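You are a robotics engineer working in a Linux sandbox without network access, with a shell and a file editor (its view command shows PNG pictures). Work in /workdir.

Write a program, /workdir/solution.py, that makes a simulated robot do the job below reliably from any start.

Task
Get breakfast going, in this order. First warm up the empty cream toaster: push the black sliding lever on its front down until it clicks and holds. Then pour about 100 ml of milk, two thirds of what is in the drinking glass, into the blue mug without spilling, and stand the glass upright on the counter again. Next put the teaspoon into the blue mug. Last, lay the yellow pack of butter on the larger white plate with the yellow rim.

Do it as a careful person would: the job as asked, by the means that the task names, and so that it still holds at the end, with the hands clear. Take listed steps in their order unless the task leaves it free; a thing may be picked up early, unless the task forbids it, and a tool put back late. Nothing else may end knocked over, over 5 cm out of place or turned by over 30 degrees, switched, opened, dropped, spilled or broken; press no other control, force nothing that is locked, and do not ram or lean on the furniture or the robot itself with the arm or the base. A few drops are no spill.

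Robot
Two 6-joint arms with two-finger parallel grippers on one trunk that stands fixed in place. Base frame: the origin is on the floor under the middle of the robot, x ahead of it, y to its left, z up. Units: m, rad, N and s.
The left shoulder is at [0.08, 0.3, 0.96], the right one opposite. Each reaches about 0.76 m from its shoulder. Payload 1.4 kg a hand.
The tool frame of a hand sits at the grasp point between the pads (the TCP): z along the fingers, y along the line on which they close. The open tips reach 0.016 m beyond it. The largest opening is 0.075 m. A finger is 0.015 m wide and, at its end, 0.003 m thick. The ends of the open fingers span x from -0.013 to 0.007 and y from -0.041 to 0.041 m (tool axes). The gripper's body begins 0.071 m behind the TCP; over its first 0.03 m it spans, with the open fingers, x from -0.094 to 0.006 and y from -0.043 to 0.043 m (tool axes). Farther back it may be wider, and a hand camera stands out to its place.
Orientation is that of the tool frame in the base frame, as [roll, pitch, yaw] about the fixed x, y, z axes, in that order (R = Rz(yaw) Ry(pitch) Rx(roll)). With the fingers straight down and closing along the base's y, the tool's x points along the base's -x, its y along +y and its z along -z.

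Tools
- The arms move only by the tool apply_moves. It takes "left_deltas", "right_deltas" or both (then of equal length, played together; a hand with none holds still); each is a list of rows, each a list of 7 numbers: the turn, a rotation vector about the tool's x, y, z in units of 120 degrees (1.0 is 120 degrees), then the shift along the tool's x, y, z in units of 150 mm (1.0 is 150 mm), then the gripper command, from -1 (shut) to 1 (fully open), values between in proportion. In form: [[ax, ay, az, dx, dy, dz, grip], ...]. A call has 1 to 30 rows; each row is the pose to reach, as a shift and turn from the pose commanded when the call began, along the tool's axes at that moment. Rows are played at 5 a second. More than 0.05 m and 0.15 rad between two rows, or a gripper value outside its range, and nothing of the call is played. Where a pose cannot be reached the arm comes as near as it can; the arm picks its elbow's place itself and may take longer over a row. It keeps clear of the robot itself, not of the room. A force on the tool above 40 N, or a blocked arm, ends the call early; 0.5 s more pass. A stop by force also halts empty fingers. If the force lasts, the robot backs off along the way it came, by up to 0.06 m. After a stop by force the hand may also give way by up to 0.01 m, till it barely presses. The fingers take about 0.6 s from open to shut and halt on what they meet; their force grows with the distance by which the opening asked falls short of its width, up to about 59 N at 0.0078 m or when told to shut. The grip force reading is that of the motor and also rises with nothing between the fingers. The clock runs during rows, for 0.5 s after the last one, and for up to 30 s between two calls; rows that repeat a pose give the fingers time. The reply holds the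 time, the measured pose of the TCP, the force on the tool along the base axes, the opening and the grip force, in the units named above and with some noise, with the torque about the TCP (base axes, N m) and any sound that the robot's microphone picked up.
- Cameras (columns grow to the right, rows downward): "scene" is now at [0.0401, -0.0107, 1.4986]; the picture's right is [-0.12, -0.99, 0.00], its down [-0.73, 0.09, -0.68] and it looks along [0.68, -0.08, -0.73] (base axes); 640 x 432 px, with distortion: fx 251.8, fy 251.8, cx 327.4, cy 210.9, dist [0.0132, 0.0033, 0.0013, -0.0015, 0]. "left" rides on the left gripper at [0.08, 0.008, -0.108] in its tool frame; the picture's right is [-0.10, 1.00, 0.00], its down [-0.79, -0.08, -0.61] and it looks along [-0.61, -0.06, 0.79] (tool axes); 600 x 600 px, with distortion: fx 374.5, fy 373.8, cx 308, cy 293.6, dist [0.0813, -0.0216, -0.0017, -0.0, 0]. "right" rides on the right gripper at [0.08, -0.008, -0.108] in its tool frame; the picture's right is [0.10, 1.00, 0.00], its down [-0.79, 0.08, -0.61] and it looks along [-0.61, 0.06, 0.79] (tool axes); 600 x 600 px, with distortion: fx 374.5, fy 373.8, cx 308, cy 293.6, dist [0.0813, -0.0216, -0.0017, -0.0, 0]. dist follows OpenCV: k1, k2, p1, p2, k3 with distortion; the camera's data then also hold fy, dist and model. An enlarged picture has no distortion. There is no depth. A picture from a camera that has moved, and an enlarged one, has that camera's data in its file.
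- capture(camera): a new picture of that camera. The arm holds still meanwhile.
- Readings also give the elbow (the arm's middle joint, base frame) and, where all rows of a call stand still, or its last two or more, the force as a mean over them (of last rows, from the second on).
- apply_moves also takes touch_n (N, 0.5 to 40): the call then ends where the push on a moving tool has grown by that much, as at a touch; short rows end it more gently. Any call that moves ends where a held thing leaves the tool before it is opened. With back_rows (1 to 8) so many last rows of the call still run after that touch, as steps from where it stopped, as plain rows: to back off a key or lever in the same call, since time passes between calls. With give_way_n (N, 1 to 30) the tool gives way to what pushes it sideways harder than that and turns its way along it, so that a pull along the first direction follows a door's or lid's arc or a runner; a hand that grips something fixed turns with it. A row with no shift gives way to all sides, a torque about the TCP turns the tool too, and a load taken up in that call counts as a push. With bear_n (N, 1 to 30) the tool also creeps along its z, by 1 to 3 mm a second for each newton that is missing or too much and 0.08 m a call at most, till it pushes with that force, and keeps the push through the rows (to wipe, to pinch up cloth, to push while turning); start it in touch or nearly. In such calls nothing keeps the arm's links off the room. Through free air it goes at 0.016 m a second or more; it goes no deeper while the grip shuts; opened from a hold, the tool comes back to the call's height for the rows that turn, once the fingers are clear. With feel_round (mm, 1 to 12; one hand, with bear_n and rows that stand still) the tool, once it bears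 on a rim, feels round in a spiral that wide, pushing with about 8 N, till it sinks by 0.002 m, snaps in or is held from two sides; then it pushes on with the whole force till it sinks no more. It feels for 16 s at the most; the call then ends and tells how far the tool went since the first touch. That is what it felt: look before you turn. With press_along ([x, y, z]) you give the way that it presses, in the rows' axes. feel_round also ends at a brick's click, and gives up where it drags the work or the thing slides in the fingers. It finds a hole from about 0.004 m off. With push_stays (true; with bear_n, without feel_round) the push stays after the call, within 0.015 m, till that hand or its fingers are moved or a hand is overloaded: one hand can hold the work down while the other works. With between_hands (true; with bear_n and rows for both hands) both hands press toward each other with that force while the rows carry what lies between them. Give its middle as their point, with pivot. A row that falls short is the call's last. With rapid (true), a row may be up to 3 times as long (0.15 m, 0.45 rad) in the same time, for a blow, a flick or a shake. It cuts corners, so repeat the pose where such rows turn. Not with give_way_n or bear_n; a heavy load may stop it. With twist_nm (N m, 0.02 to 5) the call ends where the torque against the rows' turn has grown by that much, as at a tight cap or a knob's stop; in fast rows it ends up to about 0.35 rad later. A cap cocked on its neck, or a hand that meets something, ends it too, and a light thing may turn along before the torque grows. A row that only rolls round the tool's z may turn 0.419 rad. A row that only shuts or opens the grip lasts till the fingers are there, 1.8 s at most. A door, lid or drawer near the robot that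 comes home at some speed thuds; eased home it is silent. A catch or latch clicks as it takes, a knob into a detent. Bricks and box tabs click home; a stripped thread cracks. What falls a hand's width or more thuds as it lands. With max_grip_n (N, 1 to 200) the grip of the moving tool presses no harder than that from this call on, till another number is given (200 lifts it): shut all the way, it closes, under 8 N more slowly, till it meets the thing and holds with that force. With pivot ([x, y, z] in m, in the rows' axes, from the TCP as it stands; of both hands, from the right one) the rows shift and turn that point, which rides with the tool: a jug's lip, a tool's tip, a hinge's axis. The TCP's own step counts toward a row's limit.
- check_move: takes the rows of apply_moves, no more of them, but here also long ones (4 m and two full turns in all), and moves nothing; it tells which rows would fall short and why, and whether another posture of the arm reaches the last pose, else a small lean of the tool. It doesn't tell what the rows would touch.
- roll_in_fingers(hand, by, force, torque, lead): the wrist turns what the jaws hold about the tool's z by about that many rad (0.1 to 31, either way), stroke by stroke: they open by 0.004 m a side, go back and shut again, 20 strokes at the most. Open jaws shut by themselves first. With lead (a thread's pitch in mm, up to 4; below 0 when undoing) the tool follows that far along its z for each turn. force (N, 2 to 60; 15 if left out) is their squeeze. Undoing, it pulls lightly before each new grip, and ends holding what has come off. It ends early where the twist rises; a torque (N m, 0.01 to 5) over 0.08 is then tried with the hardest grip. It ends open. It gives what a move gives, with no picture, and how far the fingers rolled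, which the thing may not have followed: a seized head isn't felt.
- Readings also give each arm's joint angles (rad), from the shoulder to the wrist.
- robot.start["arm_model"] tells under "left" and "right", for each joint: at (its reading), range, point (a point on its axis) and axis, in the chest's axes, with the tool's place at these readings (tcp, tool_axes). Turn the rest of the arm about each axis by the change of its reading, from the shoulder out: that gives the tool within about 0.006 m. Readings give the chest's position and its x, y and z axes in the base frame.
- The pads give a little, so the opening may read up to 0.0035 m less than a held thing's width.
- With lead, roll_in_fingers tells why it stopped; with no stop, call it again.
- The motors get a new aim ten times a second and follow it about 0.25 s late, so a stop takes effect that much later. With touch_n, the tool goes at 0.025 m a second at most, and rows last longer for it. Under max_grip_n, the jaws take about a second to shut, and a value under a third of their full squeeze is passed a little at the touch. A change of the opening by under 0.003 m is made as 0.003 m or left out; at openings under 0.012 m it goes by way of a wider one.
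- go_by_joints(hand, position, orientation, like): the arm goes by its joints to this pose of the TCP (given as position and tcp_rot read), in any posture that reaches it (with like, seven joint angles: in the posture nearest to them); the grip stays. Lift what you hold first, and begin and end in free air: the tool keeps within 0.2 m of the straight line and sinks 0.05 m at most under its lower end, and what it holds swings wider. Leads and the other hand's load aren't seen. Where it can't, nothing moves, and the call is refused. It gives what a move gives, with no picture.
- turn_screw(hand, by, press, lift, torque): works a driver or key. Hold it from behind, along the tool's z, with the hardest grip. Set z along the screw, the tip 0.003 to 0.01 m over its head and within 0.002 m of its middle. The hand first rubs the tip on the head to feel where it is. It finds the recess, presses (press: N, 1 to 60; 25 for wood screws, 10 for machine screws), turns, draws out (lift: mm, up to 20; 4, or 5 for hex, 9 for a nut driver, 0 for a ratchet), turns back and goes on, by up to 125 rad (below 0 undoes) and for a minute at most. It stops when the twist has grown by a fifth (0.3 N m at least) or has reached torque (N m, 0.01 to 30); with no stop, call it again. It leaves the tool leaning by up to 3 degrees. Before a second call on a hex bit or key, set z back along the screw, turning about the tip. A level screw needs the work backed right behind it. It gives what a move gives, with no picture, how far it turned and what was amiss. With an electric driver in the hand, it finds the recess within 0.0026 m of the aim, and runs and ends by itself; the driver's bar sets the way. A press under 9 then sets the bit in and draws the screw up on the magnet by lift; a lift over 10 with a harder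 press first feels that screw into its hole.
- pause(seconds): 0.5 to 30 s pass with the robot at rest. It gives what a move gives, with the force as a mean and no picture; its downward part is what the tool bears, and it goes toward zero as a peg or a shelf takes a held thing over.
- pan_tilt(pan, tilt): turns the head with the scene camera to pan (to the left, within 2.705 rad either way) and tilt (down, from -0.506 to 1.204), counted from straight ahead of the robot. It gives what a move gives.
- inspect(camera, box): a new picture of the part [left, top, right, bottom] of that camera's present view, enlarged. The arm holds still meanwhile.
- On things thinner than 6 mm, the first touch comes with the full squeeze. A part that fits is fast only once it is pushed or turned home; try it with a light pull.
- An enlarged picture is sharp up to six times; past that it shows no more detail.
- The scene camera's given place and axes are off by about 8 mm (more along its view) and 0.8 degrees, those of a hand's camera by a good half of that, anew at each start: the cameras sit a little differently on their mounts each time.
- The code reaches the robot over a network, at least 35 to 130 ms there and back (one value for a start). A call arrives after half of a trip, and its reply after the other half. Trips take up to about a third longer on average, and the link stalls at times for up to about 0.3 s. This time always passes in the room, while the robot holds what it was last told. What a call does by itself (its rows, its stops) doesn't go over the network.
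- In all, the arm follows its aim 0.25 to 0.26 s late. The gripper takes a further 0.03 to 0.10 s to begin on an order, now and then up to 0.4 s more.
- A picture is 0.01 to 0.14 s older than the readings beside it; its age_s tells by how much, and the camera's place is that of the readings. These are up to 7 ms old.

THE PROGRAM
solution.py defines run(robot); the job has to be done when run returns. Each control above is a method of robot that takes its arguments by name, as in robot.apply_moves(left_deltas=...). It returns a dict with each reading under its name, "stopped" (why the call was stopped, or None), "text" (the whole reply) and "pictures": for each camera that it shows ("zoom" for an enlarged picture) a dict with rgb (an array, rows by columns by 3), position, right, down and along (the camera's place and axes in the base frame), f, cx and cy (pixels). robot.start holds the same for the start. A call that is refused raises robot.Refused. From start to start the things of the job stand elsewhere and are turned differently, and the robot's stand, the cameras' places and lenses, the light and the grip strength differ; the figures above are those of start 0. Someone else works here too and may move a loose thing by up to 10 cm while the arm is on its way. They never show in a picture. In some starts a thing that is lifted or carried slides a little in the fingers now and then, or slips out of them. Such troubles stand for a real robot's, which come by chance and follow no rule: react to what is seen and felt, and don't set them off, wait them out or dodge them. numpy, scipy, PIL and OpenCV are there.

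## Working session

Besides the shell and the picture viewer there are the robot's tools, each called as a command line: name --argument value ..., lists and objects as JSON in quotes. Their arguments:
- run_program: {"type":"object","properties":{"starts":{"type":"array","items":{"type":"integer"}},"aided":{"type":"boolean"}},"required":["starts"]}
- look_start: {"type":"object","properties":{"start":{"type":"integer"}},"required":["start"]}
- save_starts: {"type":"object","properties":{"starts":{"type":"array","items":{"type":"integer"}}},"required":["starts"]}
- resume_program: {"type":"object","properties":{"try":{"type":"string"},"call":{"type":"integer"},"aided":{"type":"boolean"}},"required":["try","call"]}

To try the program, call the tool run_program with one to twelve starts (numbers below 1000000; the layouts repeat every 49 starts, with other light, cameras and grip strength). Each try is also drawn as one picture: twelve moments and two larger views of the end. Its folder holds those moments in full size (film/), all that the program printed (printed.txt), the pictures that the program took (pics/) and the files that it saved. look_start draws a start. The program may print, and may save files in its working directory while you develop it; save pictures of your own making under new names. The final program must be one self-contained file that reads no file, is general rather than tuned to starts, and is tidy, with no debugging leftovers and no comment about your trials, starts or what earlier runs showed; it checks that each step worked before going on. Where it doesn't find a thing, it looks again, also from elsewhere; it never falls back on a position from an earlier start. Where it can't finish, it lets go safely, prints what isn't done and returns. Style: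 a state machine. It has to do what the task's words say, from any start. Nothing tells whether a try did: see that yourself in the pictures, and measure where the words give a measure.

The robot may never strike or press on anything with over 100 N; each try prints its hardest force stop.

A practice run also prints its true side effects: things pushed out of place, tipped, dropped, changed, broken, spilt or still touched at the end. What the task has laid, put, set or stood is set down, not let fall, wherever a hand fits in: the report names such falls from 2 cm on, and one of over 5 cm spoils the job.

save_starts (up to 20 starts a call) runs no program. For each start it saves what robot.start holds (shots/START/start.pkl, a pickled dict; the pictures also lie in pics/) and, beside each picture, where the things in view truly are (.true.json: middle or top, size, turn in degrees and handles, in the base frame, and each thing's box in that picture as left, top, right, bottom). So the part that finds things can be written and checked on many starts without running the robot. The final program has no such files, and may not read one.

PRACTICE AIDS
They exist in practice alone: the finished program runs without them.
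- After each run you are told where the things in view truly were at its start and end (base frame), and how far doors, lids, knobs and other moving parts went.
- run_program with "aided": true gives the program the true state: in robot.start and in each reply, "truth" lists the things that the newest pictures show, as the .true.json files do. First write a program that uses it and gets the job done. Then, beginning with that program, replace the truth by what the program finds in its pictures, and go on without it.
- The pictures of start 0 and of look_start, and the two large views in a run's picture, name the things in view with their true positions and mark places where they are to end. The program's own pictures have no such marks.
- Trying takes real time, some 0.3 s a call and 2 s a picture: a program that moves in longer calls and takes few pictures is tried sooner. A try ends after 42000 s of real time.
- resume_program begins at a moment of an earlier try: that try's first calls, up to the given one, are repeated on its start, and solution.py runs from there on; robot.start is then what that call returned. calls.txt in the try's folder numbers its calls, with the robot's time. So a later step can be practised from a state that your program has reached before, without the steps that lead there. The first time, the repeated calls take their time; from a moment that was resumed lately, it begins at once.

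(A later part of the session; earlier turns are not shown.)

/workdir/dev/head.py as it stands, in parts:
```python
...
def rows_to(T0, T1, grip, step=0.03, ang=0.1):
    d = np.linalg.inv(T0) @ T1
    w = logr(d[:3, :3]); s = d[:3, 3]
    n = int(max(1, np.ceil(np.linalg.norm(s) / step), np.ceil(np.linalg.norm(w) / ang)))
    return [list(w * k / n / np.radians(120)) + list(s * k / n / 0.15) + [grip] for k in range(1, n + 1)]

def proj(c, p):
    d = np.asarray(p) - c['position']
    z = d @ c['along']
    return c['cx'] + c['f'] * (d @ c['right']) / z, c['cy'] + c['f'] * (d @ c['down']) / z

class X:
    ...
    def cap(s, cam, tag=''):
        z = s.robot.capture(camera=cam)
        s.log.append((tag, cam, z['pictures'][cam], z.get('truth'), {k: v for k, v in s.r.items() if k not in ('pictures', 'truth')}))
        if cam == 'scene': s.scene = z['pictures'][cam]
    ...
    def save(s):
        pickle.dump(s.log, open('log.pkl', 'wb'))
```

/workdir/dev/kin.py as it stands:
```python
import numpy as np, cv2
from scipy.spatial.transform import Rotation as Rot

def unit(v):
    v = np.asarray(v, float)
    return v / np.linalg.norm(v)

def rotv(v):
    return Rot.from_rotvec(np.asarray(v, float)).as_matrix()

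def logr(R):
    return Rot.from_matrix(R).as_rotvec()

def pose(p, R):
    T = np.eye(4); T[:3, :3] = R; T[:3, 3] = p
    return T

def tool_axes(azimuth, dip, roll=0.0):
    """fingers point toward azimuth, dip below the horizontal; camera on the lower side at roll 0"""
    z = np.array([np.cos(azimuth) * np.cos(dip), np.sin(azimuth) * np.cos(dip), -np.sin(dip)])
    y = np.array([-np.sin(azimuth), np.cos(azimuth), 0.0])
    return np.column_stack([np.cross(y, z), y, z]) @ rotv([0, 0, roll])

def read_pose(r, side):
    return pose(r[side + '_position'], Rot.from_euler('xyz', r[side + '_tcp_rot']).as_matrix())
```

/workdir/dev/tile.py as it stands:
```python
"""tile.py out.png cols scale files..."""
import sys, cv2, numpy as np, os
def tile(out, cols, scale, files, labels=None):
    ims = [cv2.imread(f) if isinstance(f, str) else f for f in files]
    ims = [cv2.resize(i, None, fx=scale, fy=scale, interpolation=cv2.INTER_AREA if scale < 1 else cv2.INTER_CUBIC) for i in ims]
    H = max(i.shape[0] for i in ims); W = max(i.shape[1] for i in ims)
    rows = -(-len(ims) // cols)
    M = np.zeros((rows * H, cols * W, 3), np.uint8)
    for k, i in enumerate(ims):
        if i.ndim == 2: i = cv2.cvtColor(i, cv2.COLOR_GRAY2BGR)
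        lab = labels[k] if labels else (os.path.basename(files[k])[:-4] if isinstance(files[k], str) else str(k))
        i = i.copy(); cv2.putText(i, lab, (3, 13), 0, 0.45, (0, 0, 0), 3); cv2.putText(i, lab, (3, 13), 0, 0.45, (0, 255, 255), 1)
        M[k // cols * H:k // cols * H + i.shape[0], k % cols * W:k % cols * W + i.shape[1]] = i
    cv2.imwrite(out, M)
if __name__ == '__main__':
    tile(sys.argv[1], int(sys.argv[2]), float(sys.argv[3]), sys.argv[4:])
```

View /tmp/a.png

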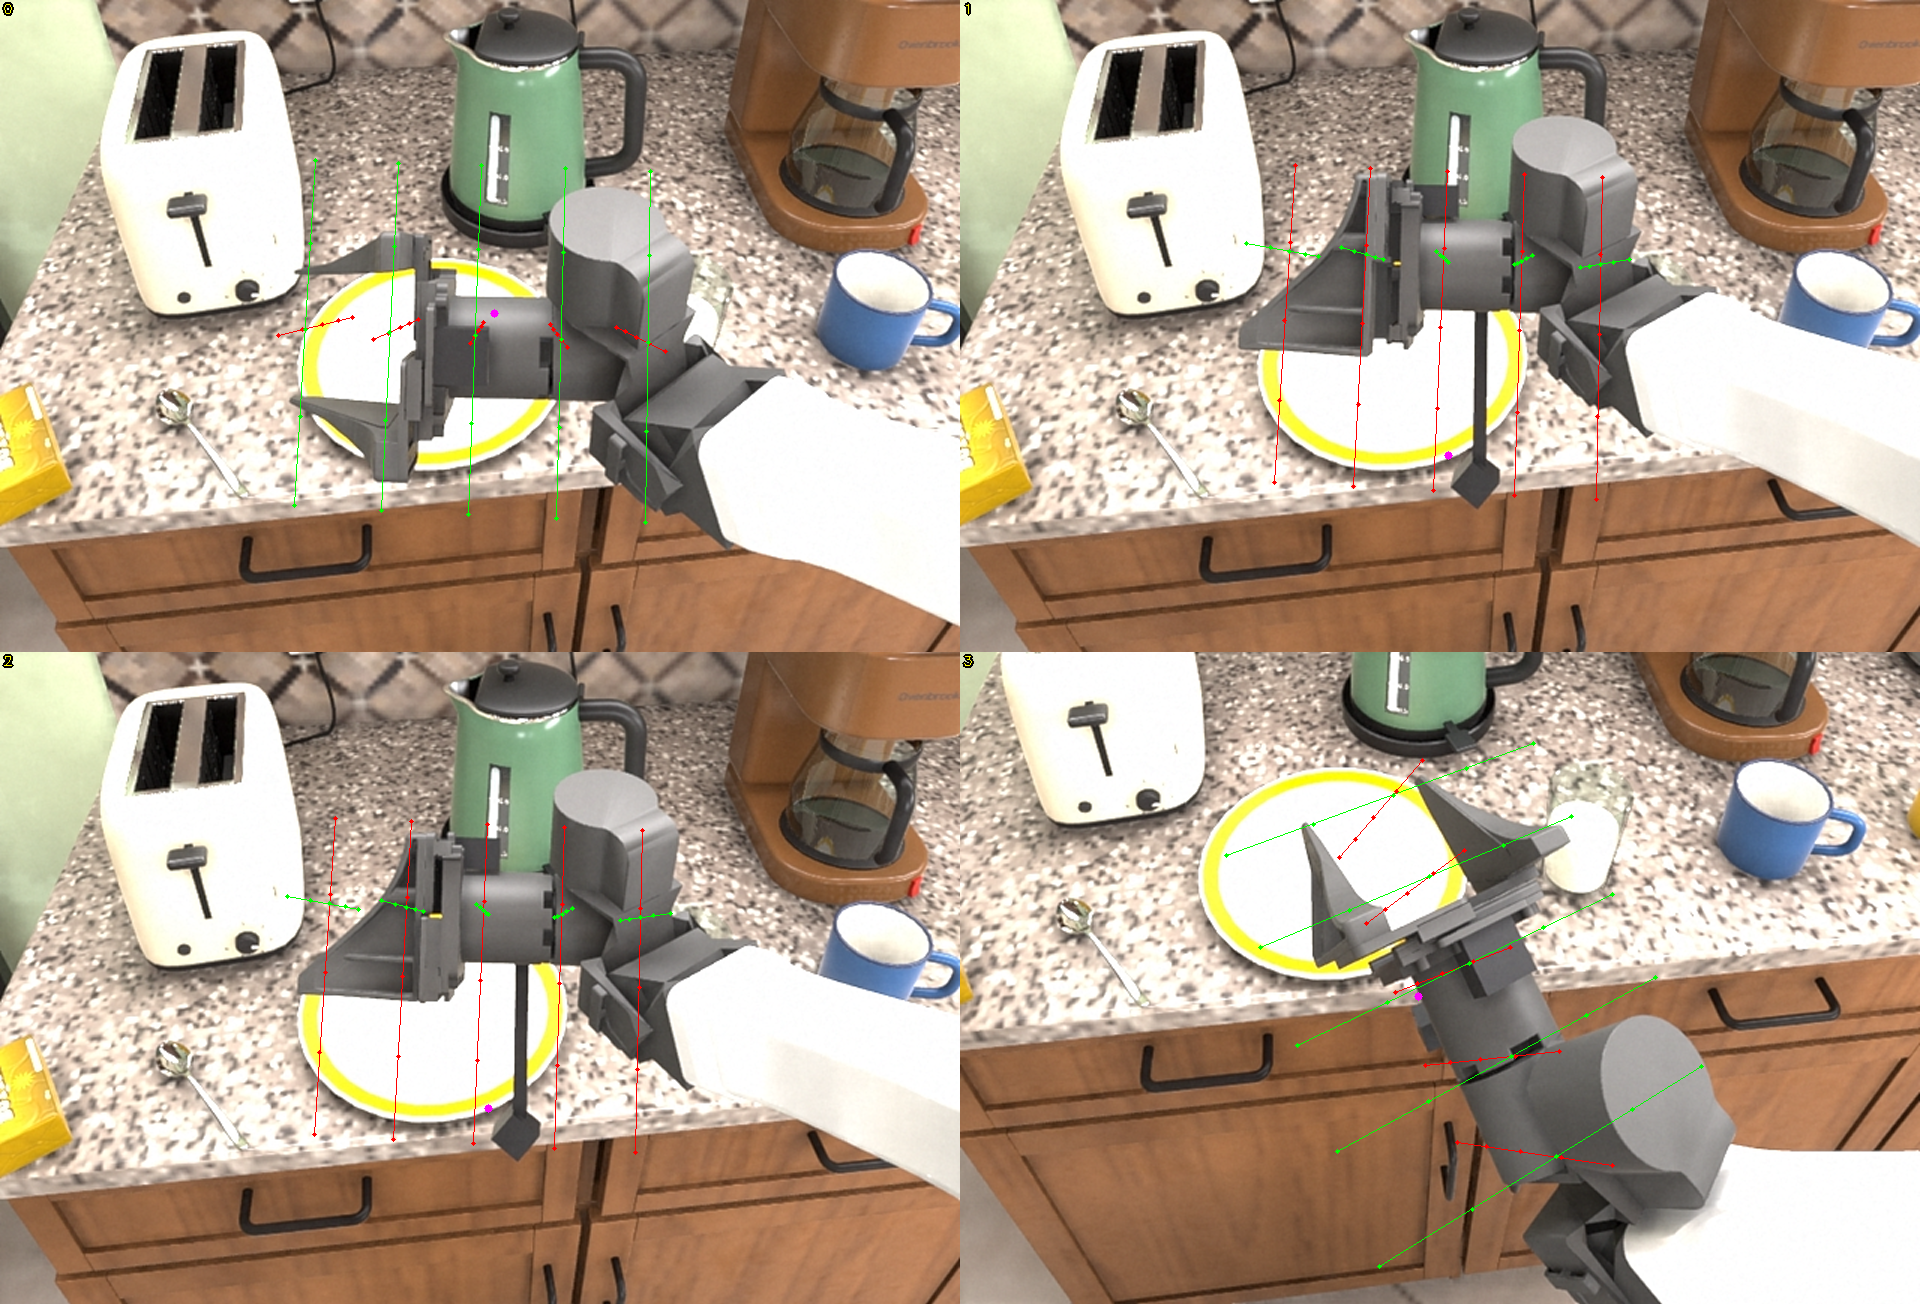

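```bash
cd /workdir; cat > dev/ik.py <<'E'
import numpy as np, pickle
from kin import *
class Kinematics:
    def __init__(self, model, chest):
        P = np.array(model['point']) + chest; A = np.array(model['axis']); q = np.array(model['at'])
        self.range = np.array(model['range'])[[0, 1, 3, 4, 5, 6]]
        self.base = np.array([P[0, 0], P[0, 1], P[1, 2]])
        self.offset = np.linalg.norm((P[1] - P[0])[:2])
        upper, fore = P[3] - P[1], P[4] - P[3]
        self.upper, self.fore = np.linalg.norm(upper), np.linalg.norm(fore)
        R, tcp = np.array(model['tool_axes']).T, np.array(model['tcp']) + chest
        self.wrist = np.array([(P[6] - tcp) @ R[:, 0], 0, (P[5] - tcp) @ R[:, 2]])
        self.link = (tcp + R @ self.wrist - P[4]) @ R[:, 2]
        self.sign = np.ones(6); self.zero = np.zeros(6)
        g = self.solve(pose(tcp, R))[0]
        self.sign = np.sign([A[0, 2], 1, -1, 1, A[5] @ R[:, 0], A[6] @ R[:, 2]])
        self.zero = q[[0, 1, 3, 4, 5, 6]] - self.sign * g
    def solve(self, T):
        x, y, z, p = (T[..., :3, k] for k in range(4))
        W = p + self.wrist[0] * x + self.wrist[2] * z
        d = W - self.base
        q1 = np.arctan2(d[..., 1], d[..., 0])
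        out = np.stack([np.cos(q1), np.sin(q1), 0 * q1], -1); side = np.stack([-np.sin(q1), np.cos(q1), 0 * q1], -1)
        up = np.array([0, 0, 1.0])
        dot = lambda a, b: (a * b).sum(-1)
        dip = np.arctan2(-z[..., 2], dot(z, out))
        u = out * np.cos(dip)[..., None] - up * np.sin(dip)[..., None]
        axis = np.cross(side, u)
        J = W - self.link * u
        r, h = dot(J - self.base, out) - self.offset, J[..., 2] - self.base[2]
        L = np.hypot(r, h)
        a, b = self.upper, self.fore
        lift = np.arctan2(h, r) + np.arccos(np.clip((a * a + L * L - b * b) / (2 * a * L), -1, 1))
        bend = np.pi - np.arccos(np.clip((a * a + b * b - L * L) / (2 * a * b), -1, 1))
        q = np.stack([q1, -lift, -bend, dip + lift - bend, -np.arcsin(np.clip(dot(z, side), -1, 1)), np.arctan2(-dot(y, axis), dot(x, axis))], -1)
        elbow = self.base + out * (self.offset + a * np.cos(lift))[..., None] + up * (a * np.sin(lift))[..., None]
        return self.zero + self.sign * q, a + b - L, elbow, J, W, axis
    def slack(self, T):
        q, spare = self.solve(T)[:2]
        return np.minimum(spare, 0.1 * np.minimum(q - self.range[:, 0], self.range[:, 1] - q).min(-1))
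def load(s=0):
    d = pickle.load(open(f'/workdir/shots/{s}/start.pkl', 'rb'))
    return {k: Kinematics(d['arm_model'][k], np.array(d['chest position'])) for k in ('left', 'right')}
if __name__ == '__main__':
    K = load(1)
    print(vars(K['left']))
    for run in ('005_start1',):
        for tag, cam, c, tr, r in pickle.load(open(f'/workdir/runs/{run}/log.pkl', 'rb')):
            for s in ('left', 'right'):
                print(s, K[s].solve(read_pose(r, s))[0].round(3), r[s + '_joint angles'])
    for z in (0.9, 0.93, 1.0):
      for roll in (0, 1.57):
        print('z',z,'roll',roll,[(dip, max([round(d,3) for d in np.arange(0.3, 0.9, 0.005) if K['left'].slack(pose([0.06 + d, 0.3, z], tool_axes(0, np.radians(dip), roll))) > 0.003]+[0]).__float__()) for dip in (90, 80, 70, 60, 50, 40, 30, 20)])
E
cd dev; python3 ik.py
```

```text
{'range': array([[-2.58309,  3.01942],
       [-1.53589,  2.05949],
       [ 0.03491,  3.05433],
       [-1.53589,  1.53589],
       [ 0.03491,  3.10669],
       [-2.05949,  2.05949]]), 'base': array([0.0601, 0.3   , 0.96  ]), 'offset': np.float64(0.020000249998437525), 'upper': np.float64(0.2639800560648475), 'fore': np.float64(0.2522607579470101), 'wrist': array([-0.04398685,  0.        , -0.16630899]), 'link': np.float64(0.07392927485979728), 'sign': array([-1.,  1., -1.,  1., -1., -1.]), 'zero': array([ 2.98207970e-05,  1.57099993e+00,  2.40017127e-01, -2.40306509e-01,
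        1.57070847e+00, -8.59804226e-05])}
left [-0.915  0.082  1.648  1.149  1.572 -0.027] [-0.915, 0.08, 0.0, 1.649, 1.148, 1.573, -0.026]
right [ 0.569  0.084  2.022 -0.535  0.731 -0.799] [0.569, 0.086, 0.0, 2.019, -0.534, 0.73, -0.799]
left [-0.915  0.081  1.649  1.147  1.572 -0.025] [-0.915, 0.08, 0.0, 1.648, 1.148, 1.573, -0.026]
right [ 0.462  0.258  1.805 -0.497  0.63   0.784] [0.463, 0.258, 0.0, 1.803, -0.496, 0.632, 0.784]
left [-0.915  0.081  1.649  1.147  1.572 -0.025] [-0.915, 0.08, 0.0, 1.648, 1.148, 1.573, -0.026]
right [ 0.462  0.258  1.809 -0.505  0.632  0.787] [0.463, 0.258, 0.0, 1.808, -0.504, 0.634, 0.787]
left [-0.915  0.082  1.648  1.147  1.572 -0.025] [-0.915, 0.08, 0.0, 1.648, 1.148, 1.573, -0.026]
right [ 8.020e-01 -2.000e-03  2.539e+00 -1.532e+00  1.939e+00 -1.910e-01] [0.801, -0.002, 0.0, 2.538, -1.529, 1.937, -0.19]
z 0.9 roll 0 [(90, 0.45), (80, 0.495), (70, 0.54), (60, 0.585), (50, 0.63), (40, 0.67), (30, 0.705), (20, 0.74)]
z 0.9 roll 1.57 [(90, 0.49), (80, 0.54), (70, 0.585), (60, 0.625), (50, 0.67), (40, 0.705), (30, 0.735), (20, 0.755)]
z 0.93 roll 0 [(90, 0.425), (80, 0.48), (70, 0.525), (60, 0.57), (50, 0.62), (40, 0.66), (30, 0.7), (20, 0.735)]
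z 0.93 roll 1.57 [(90, 0.47), (80, 0.525), (70, 0.57), (60, 0.615), (50, 0.66), (40, 0.7), (30, 0.73), (20, 0.75)]
z 1.0 roll 0 [(90, 0.34), (80, 0.43), (70, 0.49), (60, 0.535), (50, 0.585), (40, 0.635), (30, 0.675), (20, 0.715)]
z 1.0 roll 1.57 [(90, 0.38), (80, 0.475), (70, 0.535), (60, 0.585), (50, 0.63), (40, 0.675), (30, 0.71), (20, 0.74)]
```

```bash
cd /workdir
cat dev/head.py > solution.py; sed -n '/^class Kinematics/,/^def load/p' dev/ik.py | head -n -1 >> solution.py; cat >> solution.py <<'E'
def run(robot):
    x = X(robot)
    K = {k: Kinematics(robot.start['arm_model'][k], np.array(robot.start['chest position'])) for k in ('left', 'right')}
    for c in ('left', 'right'):
        x.log.append(('start', c, robot.start['pictures'][c], None, {k: v for k, v in x.r.items() if k not in ('pictures', 'truth')}))
    def both(TL, TR, grip=1):
        a = rows_to(read_pose(x.r, 'left'), TL, grip, 0.04, 0.13); b = rows_to(read_pose(x.r, 'right'), TR, grip, 0.04, 0.13)
        n = max(len(a), len(b)) + 2
        x.r = robot.apply_moves(left_deltas=a + [a[-1]] * (n - len(a)), right_deltas=b + [b[-1]] * (n - len(b)))
    both(pose([0.30, 0.31, 0.90], tool_axes(0, np.pi / 2)), pose([0.30, -0.31, 0.90], tool_axes(0, np.pi / 2)))
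    both(pose([0.24, 0.52, 1.0], tool_axes(0.9, 1.3)), pose([0.24, -0.52, 1.0], tool_axes(-0.9, 1.3)))
    robot.pan_tilt(pan=0, tilt=0.82)
    x.cap('scene', 'all')
    def tile(p, half, tag):
        u, v = proj(x.scene, p); w = half * x.scene['f'] / ((np.array(p) - x.scene['position']) @ x.scene['along'])
        z = robot.inspect(camera='scene', box=[int(max(0, u - w)), int(v - w), int(min(640, u + w)), int(v + w)])
        x.log.append((tag, 'zoom', z['pictures']['zoom'], None, None))
    truth = {}
    for t in x.log[-1][3]:
        if 'centre' in t and (t['name'] not in truth or t['centre'][1] > truth[t['name']]['centre'][1]): truth[t['name']] = t
    for y in (0.3, -0.03, -0.36): tile([0.6, y, 0.92], 0.2, 'tile')
    C = lambda n: np.array(truth[n]['centre'])
    for n in ('teaspoon', 'drinking glass'): tile(C(n), 0.1, n)
    def at(side, p, dip, back, up=0.0, daz=0.0, roll=0.0):
        az = np.arctan2(*(p - K[side].base)[1::-1]) + daz
        R = tool_axes(az, np.radians(dip), roll)
        T = pose(p - back * R[:, 2] + [0, 0, up], R)
        while K[side].slack(T) < 0.005: T[:3, 3] -= 0.01 * np.array([np.cos(az), np.sin(az), 0])
        return T
    def look(side, T, tag, grip=1):
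        rows = rows_to(read_pose(x.r, side), T, grip, 0.04, 0.12)
        x.r = robot.apply_moves(**{side + '_deltas': rows + [rows[-1]] * 3})
        if tag: x.cap(side, tag)
    lever = np.array(truth['toaster lever']['handles'][0])
    look('left', pose([0.36, 0.33, 1.08], tool_axes(0, 1.0)), None)
    look('left', at('left', C('plate'), 65, 0.10, 0.02), 'plate')
    look('left', at('left', C('plate'), 65, 0.10, 0.02), 'plate shut', -1)
    look('left', at('left', lever, 55, 0.08, -0.0), 'lever55', -1)
    look('left', at('left', lever, 38, 0.04, 0.015), 'lever38', -1)
    look('left', at('left', C('teaspoon'), 70, 0.12), 'spoon70')
    look('left', at('left', C('teaspoon'), 60, 0.06, 0.0), 'spoon60')
    look('left', at('left', C('butter pack'), 60, 0.12), 'butter60')
    look('left', at('left', C('butter pack'), 50, 0.07, 0.02), 'butter50')
    look('right', pose([0.34, -0.33, 1.1], tool_axes(0, 1.0)), None)
    look('right', at('right', C('plate'), 65, 0.10, 0.06), 'plate')
    look('right', at('right', C('enamel mug'), 60, 0.13, 0.02), 'mug60')
    look('right', at('right', C('drinking glass'), 60, 0.13, 0.02), 'glass60')
    look('right', at('right', C('drinking glass'), 45, 0.12, 0.04), 'glass45')
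    look('right', at('right', C('drinking glass'), 30, 0.10, 0.04), 'glass30')
    x.save()
E
```

```text
(no output)
```

run_program --starts '[0,1,4]' --aided true

```text
start 0: the program ran to its end; ended at 39 s after 37 calls; force stops 0; side effects: none; picture: runs/006_start0/film.png
truly, at the start (base frame, m): toaster lever middle [0.761, 0.198, 1.016], slid to -0.0 (shut 0.0, open 0.076); drinking glass middle [0.578, -0.21, 0.945], turned -104.0 degrees; enamel mug middle [0.569, -0.354, 0.93], turned -106.0 degrees; breakfast counter top [0.77, -1.25, 0.89], turned -90.0 degrees; teaspoon middle [0.533, 0.185, 0.897], turned -124.0 degrees; butter pack middle [0.531, 0.314, 0.91], turned 20.0 degrees; plate middle [0.58, -0.02, 0.899], turned 0.0 degrees; toaster browning dial middle [0.655, 0.157, 0.928], turned to 100.0 degrees (shut 0.0, open 250.0); kettle switch middle [0.707, -0.163, 0.928], turned to 0.0 degrees (shut 0.0, open 14.0); tea drawer middle [0.681, -0.435, 0.724], slid to 0.0 (shut 0.0, open 0.359); enamel mug middle [0.543, -0.624, 0.93], turned 160.0 degrees; cutlery drawer middle [0.681, 0.108, 0.724], slid to 0.0 (shut 0.0, open 0.359); coffee jug middle [0.742, -0.497, 0.996], turned 176.0 degrees; toaster middle [0.792, 0.201, 0.985], turned -84.0 degrees; kettle middle [0.807, -0.163, 1.004], turned -104.0 degrees; kettle base middle [0.814, -0.133, 0.901], turned -104.0 degrees
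truly, at the end (base frame, m): toaster lever middle [0.761, 0.198, 1.016], slid to -0.0 (shut 0.0, open 0.076); drinking glass middle [0.578, -0.21, 0.945], turned -104.0 degrees; enamel mug middle [0.569, -0.354, 0.93], turned -106.0 degrees; teaspoon middle [0.533, 0.185, 0.897], turned -124.0 degrees; butter pack middle [0.531, 0.314, 0.91], turned 20.0 degrees; plate middle [0.58, -0.02, 0.899], turned 0.0 degrees; toaster cancel button middle [0.653, 0.217, 0.928], slid to -0.0 (shut 0.0, open 0.002); toaster browning dial middle [0.655, 0.157, 0.928], turned to 100.0 degrees (shut 0.0, open 250.0); kettle switch middle [0.707, -0.163, 0.928], turned to 0.0 degrees (shut 0.0, open 14.0); toaster middle [0.792, 0.201, 0.985], turned -84.0 degrees; kettle middle [0.807, -0.163, 1.004], turned -104.0 degrees; kettle lid middle [0.814, -0.136, 1.105], turned to -0.0 degrees (shut 0.0, open 82.0); kettle base middle [0.814, -0.133, 0.901], turned -104.0 degrees; coffee jug middle [0.742, -0.497, 0.996], turned 176.0 degrees; cutlery drawer middle [0.681, 0.108, 0.724], slid to 0.0 (shut 0.0, open 0.359); enamel mug middle [0.543, -0.624, 0.93], turned 160.0 degrees
truly, parts that move: toaster lever slides from 0 (shut) to 76 (open) mm: -0 at the start, -0 to -0 on the way, -0 at the end; toaster browning dial turns from 0 (shut) to 250 (open) degrees: 100 at the start, 100 to 100 on the way, 100 at the end; kettle switch turns from 0 (shut) to 14 (open) degrees: 0 at the start, 0 to 0 on the way, 0 at the end; tea drawer slides from 0 (shut) to 359 (open) mm: 0 at the start, 0 to 0 on the way, 0 at the end; cutlery drawer slides from 0 (shut) to 359 (open) mm: 0 at the start, 0 to 0 on the way, 0 at the end; kettle lid turns from 0 (shut) to 82 (open) degrees: -0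 at the start, -0 to -0 on the way, -0 at the end; toaster cancel button slides from 0 (shut) to 2 (open) mm: -0 at the start, -0 to -0 on the way, -0 at the end; coffee machine switch turns from -7 (shut) to 7 (open) degrees: -7 at the start, -7 to -7 on the way, -7 at the end

start 1: the program ran to its end; ended at 42 s after 37 calls; force stops 0; side effects: none; picture: runs/006_start1/film.png
truly, at the start (base frame, m): toaster lever middle [0.761, 0.198, 1.016], slid to -0.0 (shut 0.0, open 0.076); drinking glass middle [0.551, -0.245, 0.945], turned 123.0 degrees; enamel mug middle [0.552, -0.449, 0.93], turned -116.0 degrees; breakfast counter top [0.77, -1.25, 0.89], turned -90.0 degrees; teaspoon middle [0.509, 0.184, 0.897], turned 38.0 degrees; butter pack middle [0.506, 0.334, 0.91], turned 30.0 degrees; plate middle [0.58, -0.02, 0.899], turned 0.0 degrees; kettle switch middle [0.707, -0.163, 0.928], turned to 0.0 degrees (shut 0.0, open 14.0); tea drawer middle [0.681, -0.435, 0.724], slid to 0.0 (shut 0.0, open 0.359); enamel mug middle [0.543, -0.624, 0.93], turned 160.0 degrees; toaster browning dial middle [0.655, 0.157, 0.928], turned to 100.0 degrees (shut 0.0, open 250.0); coffee jug middle [0.742, -0.497, 0.996], turned 176.0 degrees; kettle middle [0.807, -0.163, 1.004], turned -104.0 degrees; kettle base middle [0.814, -0.133, 0.901], turned -104.0 degrees
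truly, at the end (base frame, m): toaster lever middle [0.761, 0.198, 1.016], slid to -0.0 (shut 0.0, open 0.076); drinking glass middle [0.551, -0.245, 0.945], turned 123.0 degrees; enamel mug middle [0.552, -0.449, 0.93], turned -116.0 degrees; teaspoon middle [0.509, 0.184, 0.897], turned 38.0 degrees; butter pack middle [0.506, 0.334, 0.91], turned 30.0 degrees; plate middle [0.58, -0.02, 0.899], turned 0.0 degrees; toaster cancel button middle [0.653, 0.217, 0.928], slid to -0.0 (shut 0.0, open 0.002); toaster browning dial middle [0.655, 0.157, 0.928], turned to 100.0 degrees (shut 0.0, open 250.0); kettle switch middle [0.707, -0.163, 0.928], turned to 0.0 degrees (shut 0.0, open 14.0); toaster middle [0.792, 0.201, 0.985], turned -84.0 degrees; kettle middle [0.807, -0.163, 1.004], turned -104.0 degrees; coffee jug middle [0.742, -0.497, 0.996], turned 176.0 degrees; kettle lid middle [0.814, -0.136, 1.105], turned to -0.0 degrees (shut 0.0, open 82.0); kettle base middle [0.814, -0.133, 0.901], turned -104.0 degrees; enamel mug middle [0.543, -0.624, 0.93], turned 160.0 degrees; cutlery drawer middle [0.681, 0.108, 0.724], slid to 0.0 (shut 0.0, open 0.359)
truly, parts that move: toaster lever slides from 0 (shut) to 76 (open) mm: -0 at the start, -0 to -0 on the way, -0 at the end; kettle switch turns from 0 (shut) to 14 (open) degrees: 0 at the start, 0 to 0 on the way, 0 at the end; tea drawer slides from 0 (shut) to 359 (open) mm: 0 at the start, 0 to 0 on the way, 0 at the end; toaster browning dial turns from 0 (shut) to 250 (open) degrees: 100 at the start, 100 to 100 on the way, 100 at the end; cutlery drawer slides from 0 (shut) to 359 (open) mm: 0 at the start, 0 to 0 on the way, 0 at the end; kettle lid turns from 0 (shut) to 82 (open) degrees: -0 at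 the start, -0 to -0 on the way, -0 at the end; toaster cancel button slides from 0 (shut) to 2 (open) mm: -0 at the start, -0 to -0 on the way, -0 at the end; coffee machine switch turns from -7 (shut) to 7 (open) degrees: -7 at the start, -7 to -7 on the way, -7 at the end

start 4: the program ran to its end; ended at 38 s after 37 calls; force stops 0; side effects: none; picture: runs/006_start4/film.png
truly, at the start (base frame, m): toaster lever middle [0.761, 0.148, 1.016], slid to -0.0 (shut 0.0, open 0.076); drinking glass middle [0.492, -0.263, 0.945], turned 177.0 degrees; enamel mug middle [0.586, -0.38, 0.93], turned 75.0 degrees; teaspoon middle [0.509, 0.175, 0.897], turned 174.0 degrees; butter pack middle [0.538, 0.309, 0.91], turned -172.0 degrees; plate middle [0.58, -0.07, 0.899], turned 0.0 degrees; toaster browning dial middle [0.655, 0.107, 0.928], turned to 100.0 degrees (shut 0.0, open 250.0); cutlery drawer middle [0.681, 0.058, 0.724], slid to 0.0 (shut 0.0, open 0.359); kettle switch middle [0.707, -0.213, 0.928], turned to 0.0 degrees (shut 0.0, open 14.0); toaster middle [0.792, 0.151, 0.985], turned -84.0 degrees; tea drawer middle [0.681, -0.485, 0.724], slid to 0.0 (shut 0.0, open 0.359)
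truly, at the end (base frame, m): toaster lever middle [0.761, 0.148, 1.016], slid to -0.0 (shut 0.0, open 0.076); drinking glass middle [0.492, -0.263, 0.945], turned 177.0 degrees; enamel mug middle [0.586, -0.38, 0.93], turned 75.0 degrees; teaspoon middle [0.565, 0.219, 0.897], turned 173.0 degrees; butter pack middle [0.538, 0.309, 0.91], turned -172.0 degrees; plate middle [0.58, -0.07, 0.899], turned 0.0 degrees; toaster cancel button middle [0.653, 0.167, 0.928], slid to -0.0 (shut 0.0, open 0.002); toaster browning dial middle [0.655, 0.107, 0.928], turned to 100.0 degrees (shut 0.0, open 250.0); kettle switch middle [0.707, -0.213, 0.928], turned to 0.0 degrees (shut 0.0, open 14.0); toaster middle [0.792, 0.151, 0.985], turned -84.0 degrees; kettle middle [0.807, -0.213, 1.004], turned -104.0 degrees; cutlery drawer middle [0.681, 0.058, 0.724], slid to 0.0 (shut 0.0, open 0.359); kettle lid middle [0.814, -0.186, 1.105], turned to -0.0 degrees (shut 0.0, open 82.0); kettle base middle [0.814, -0.183, 0.901], turned -104.0 degrees; coffee jug middle [0.742, -0.547, 0.996], turned 176.0 degrees; enamel mug middle [0.543, -0.674, 0.93], turned 160.0 degrees
truly, parts that move: toaster lever slides from 0 (shut) to 76 (open) mm: -0 at the start, -0 to -0 on the way, -0 at the end; toaster browning dial turns from 0 (shut) to 250 (open) degrees: 100 at the start, 100 to 100 on the way, 100 at the end; cutlery drawer slides from 0 (shut) to 359 (open) mm: 0 at the start, 0 to 0 on the way, 0 at the end; kettle switch turns from 0 (shut) to 14 (open) degrees: 0 at the start, 0 to 0 on the way, 0 at the end; tea drawer slides from 0 (shut) to 359 (open) mm: 0 at the start, 0 to 0 on the way, 0 at the end; kettle lid turns from 0 (shut) to 82 (open) degrees: -0 at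 the start, -0 to -0 on the way, -0 at the end; toaster cancel button slides from 0 (shut) to 2 (open) mm: -0 at the start, -0 to -0 on the way, -0 at the end; coffee machine switch turns from -7 (shut) to 7 (open) degrees: -7 at the start, -7 to -7 on the way, -7 at the end
```

```bash
cd /workdir; ls runs; du -sh runs; df -h /workdir | tail -1
```

```text
003_start0
004_start0
005_start1
006_start0
006_start1
006_start4
140M	runs
/dev/vda        252G  1.7G   80G   3% /
```

```bash
cd /workdir; cat > dev/show.py <<'E'
"""show.py run cols scale [first last]: montage of log.pkl"""
import pickle,sys
from tile import tile
L=pickle.load(open(f'/workdir/runs/{sys.argv[1]}/log.pkl','rb'))
idx=eval(sys.argv[4]) if len(sys.argv)>4 else range(len(L))
tile('/tmp/a.png',int(sys.argv[2]),float(sys.argv[3]),[L[i][2]['rgb'][:,:,::-1].copy() for i in idx],[f'{i} {L[i][0]}' for i in idx])
print([L[i][2]['rgb'].shape[:2] for i in idx])
E
python3 dev/show.py 006_start1 6 0.52 'range(3,21)'
```

```text
[(435, 640), (435, 640), (435, 640), (435, 640), (435, 640), (600, 600), (600, 600), (600, 600), (600, 600), (600, 600), (600, 600), (600, 600), (600, 600), (600, 600), (600, 600), (600, 600), (600, 600), (600, 600)]
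```

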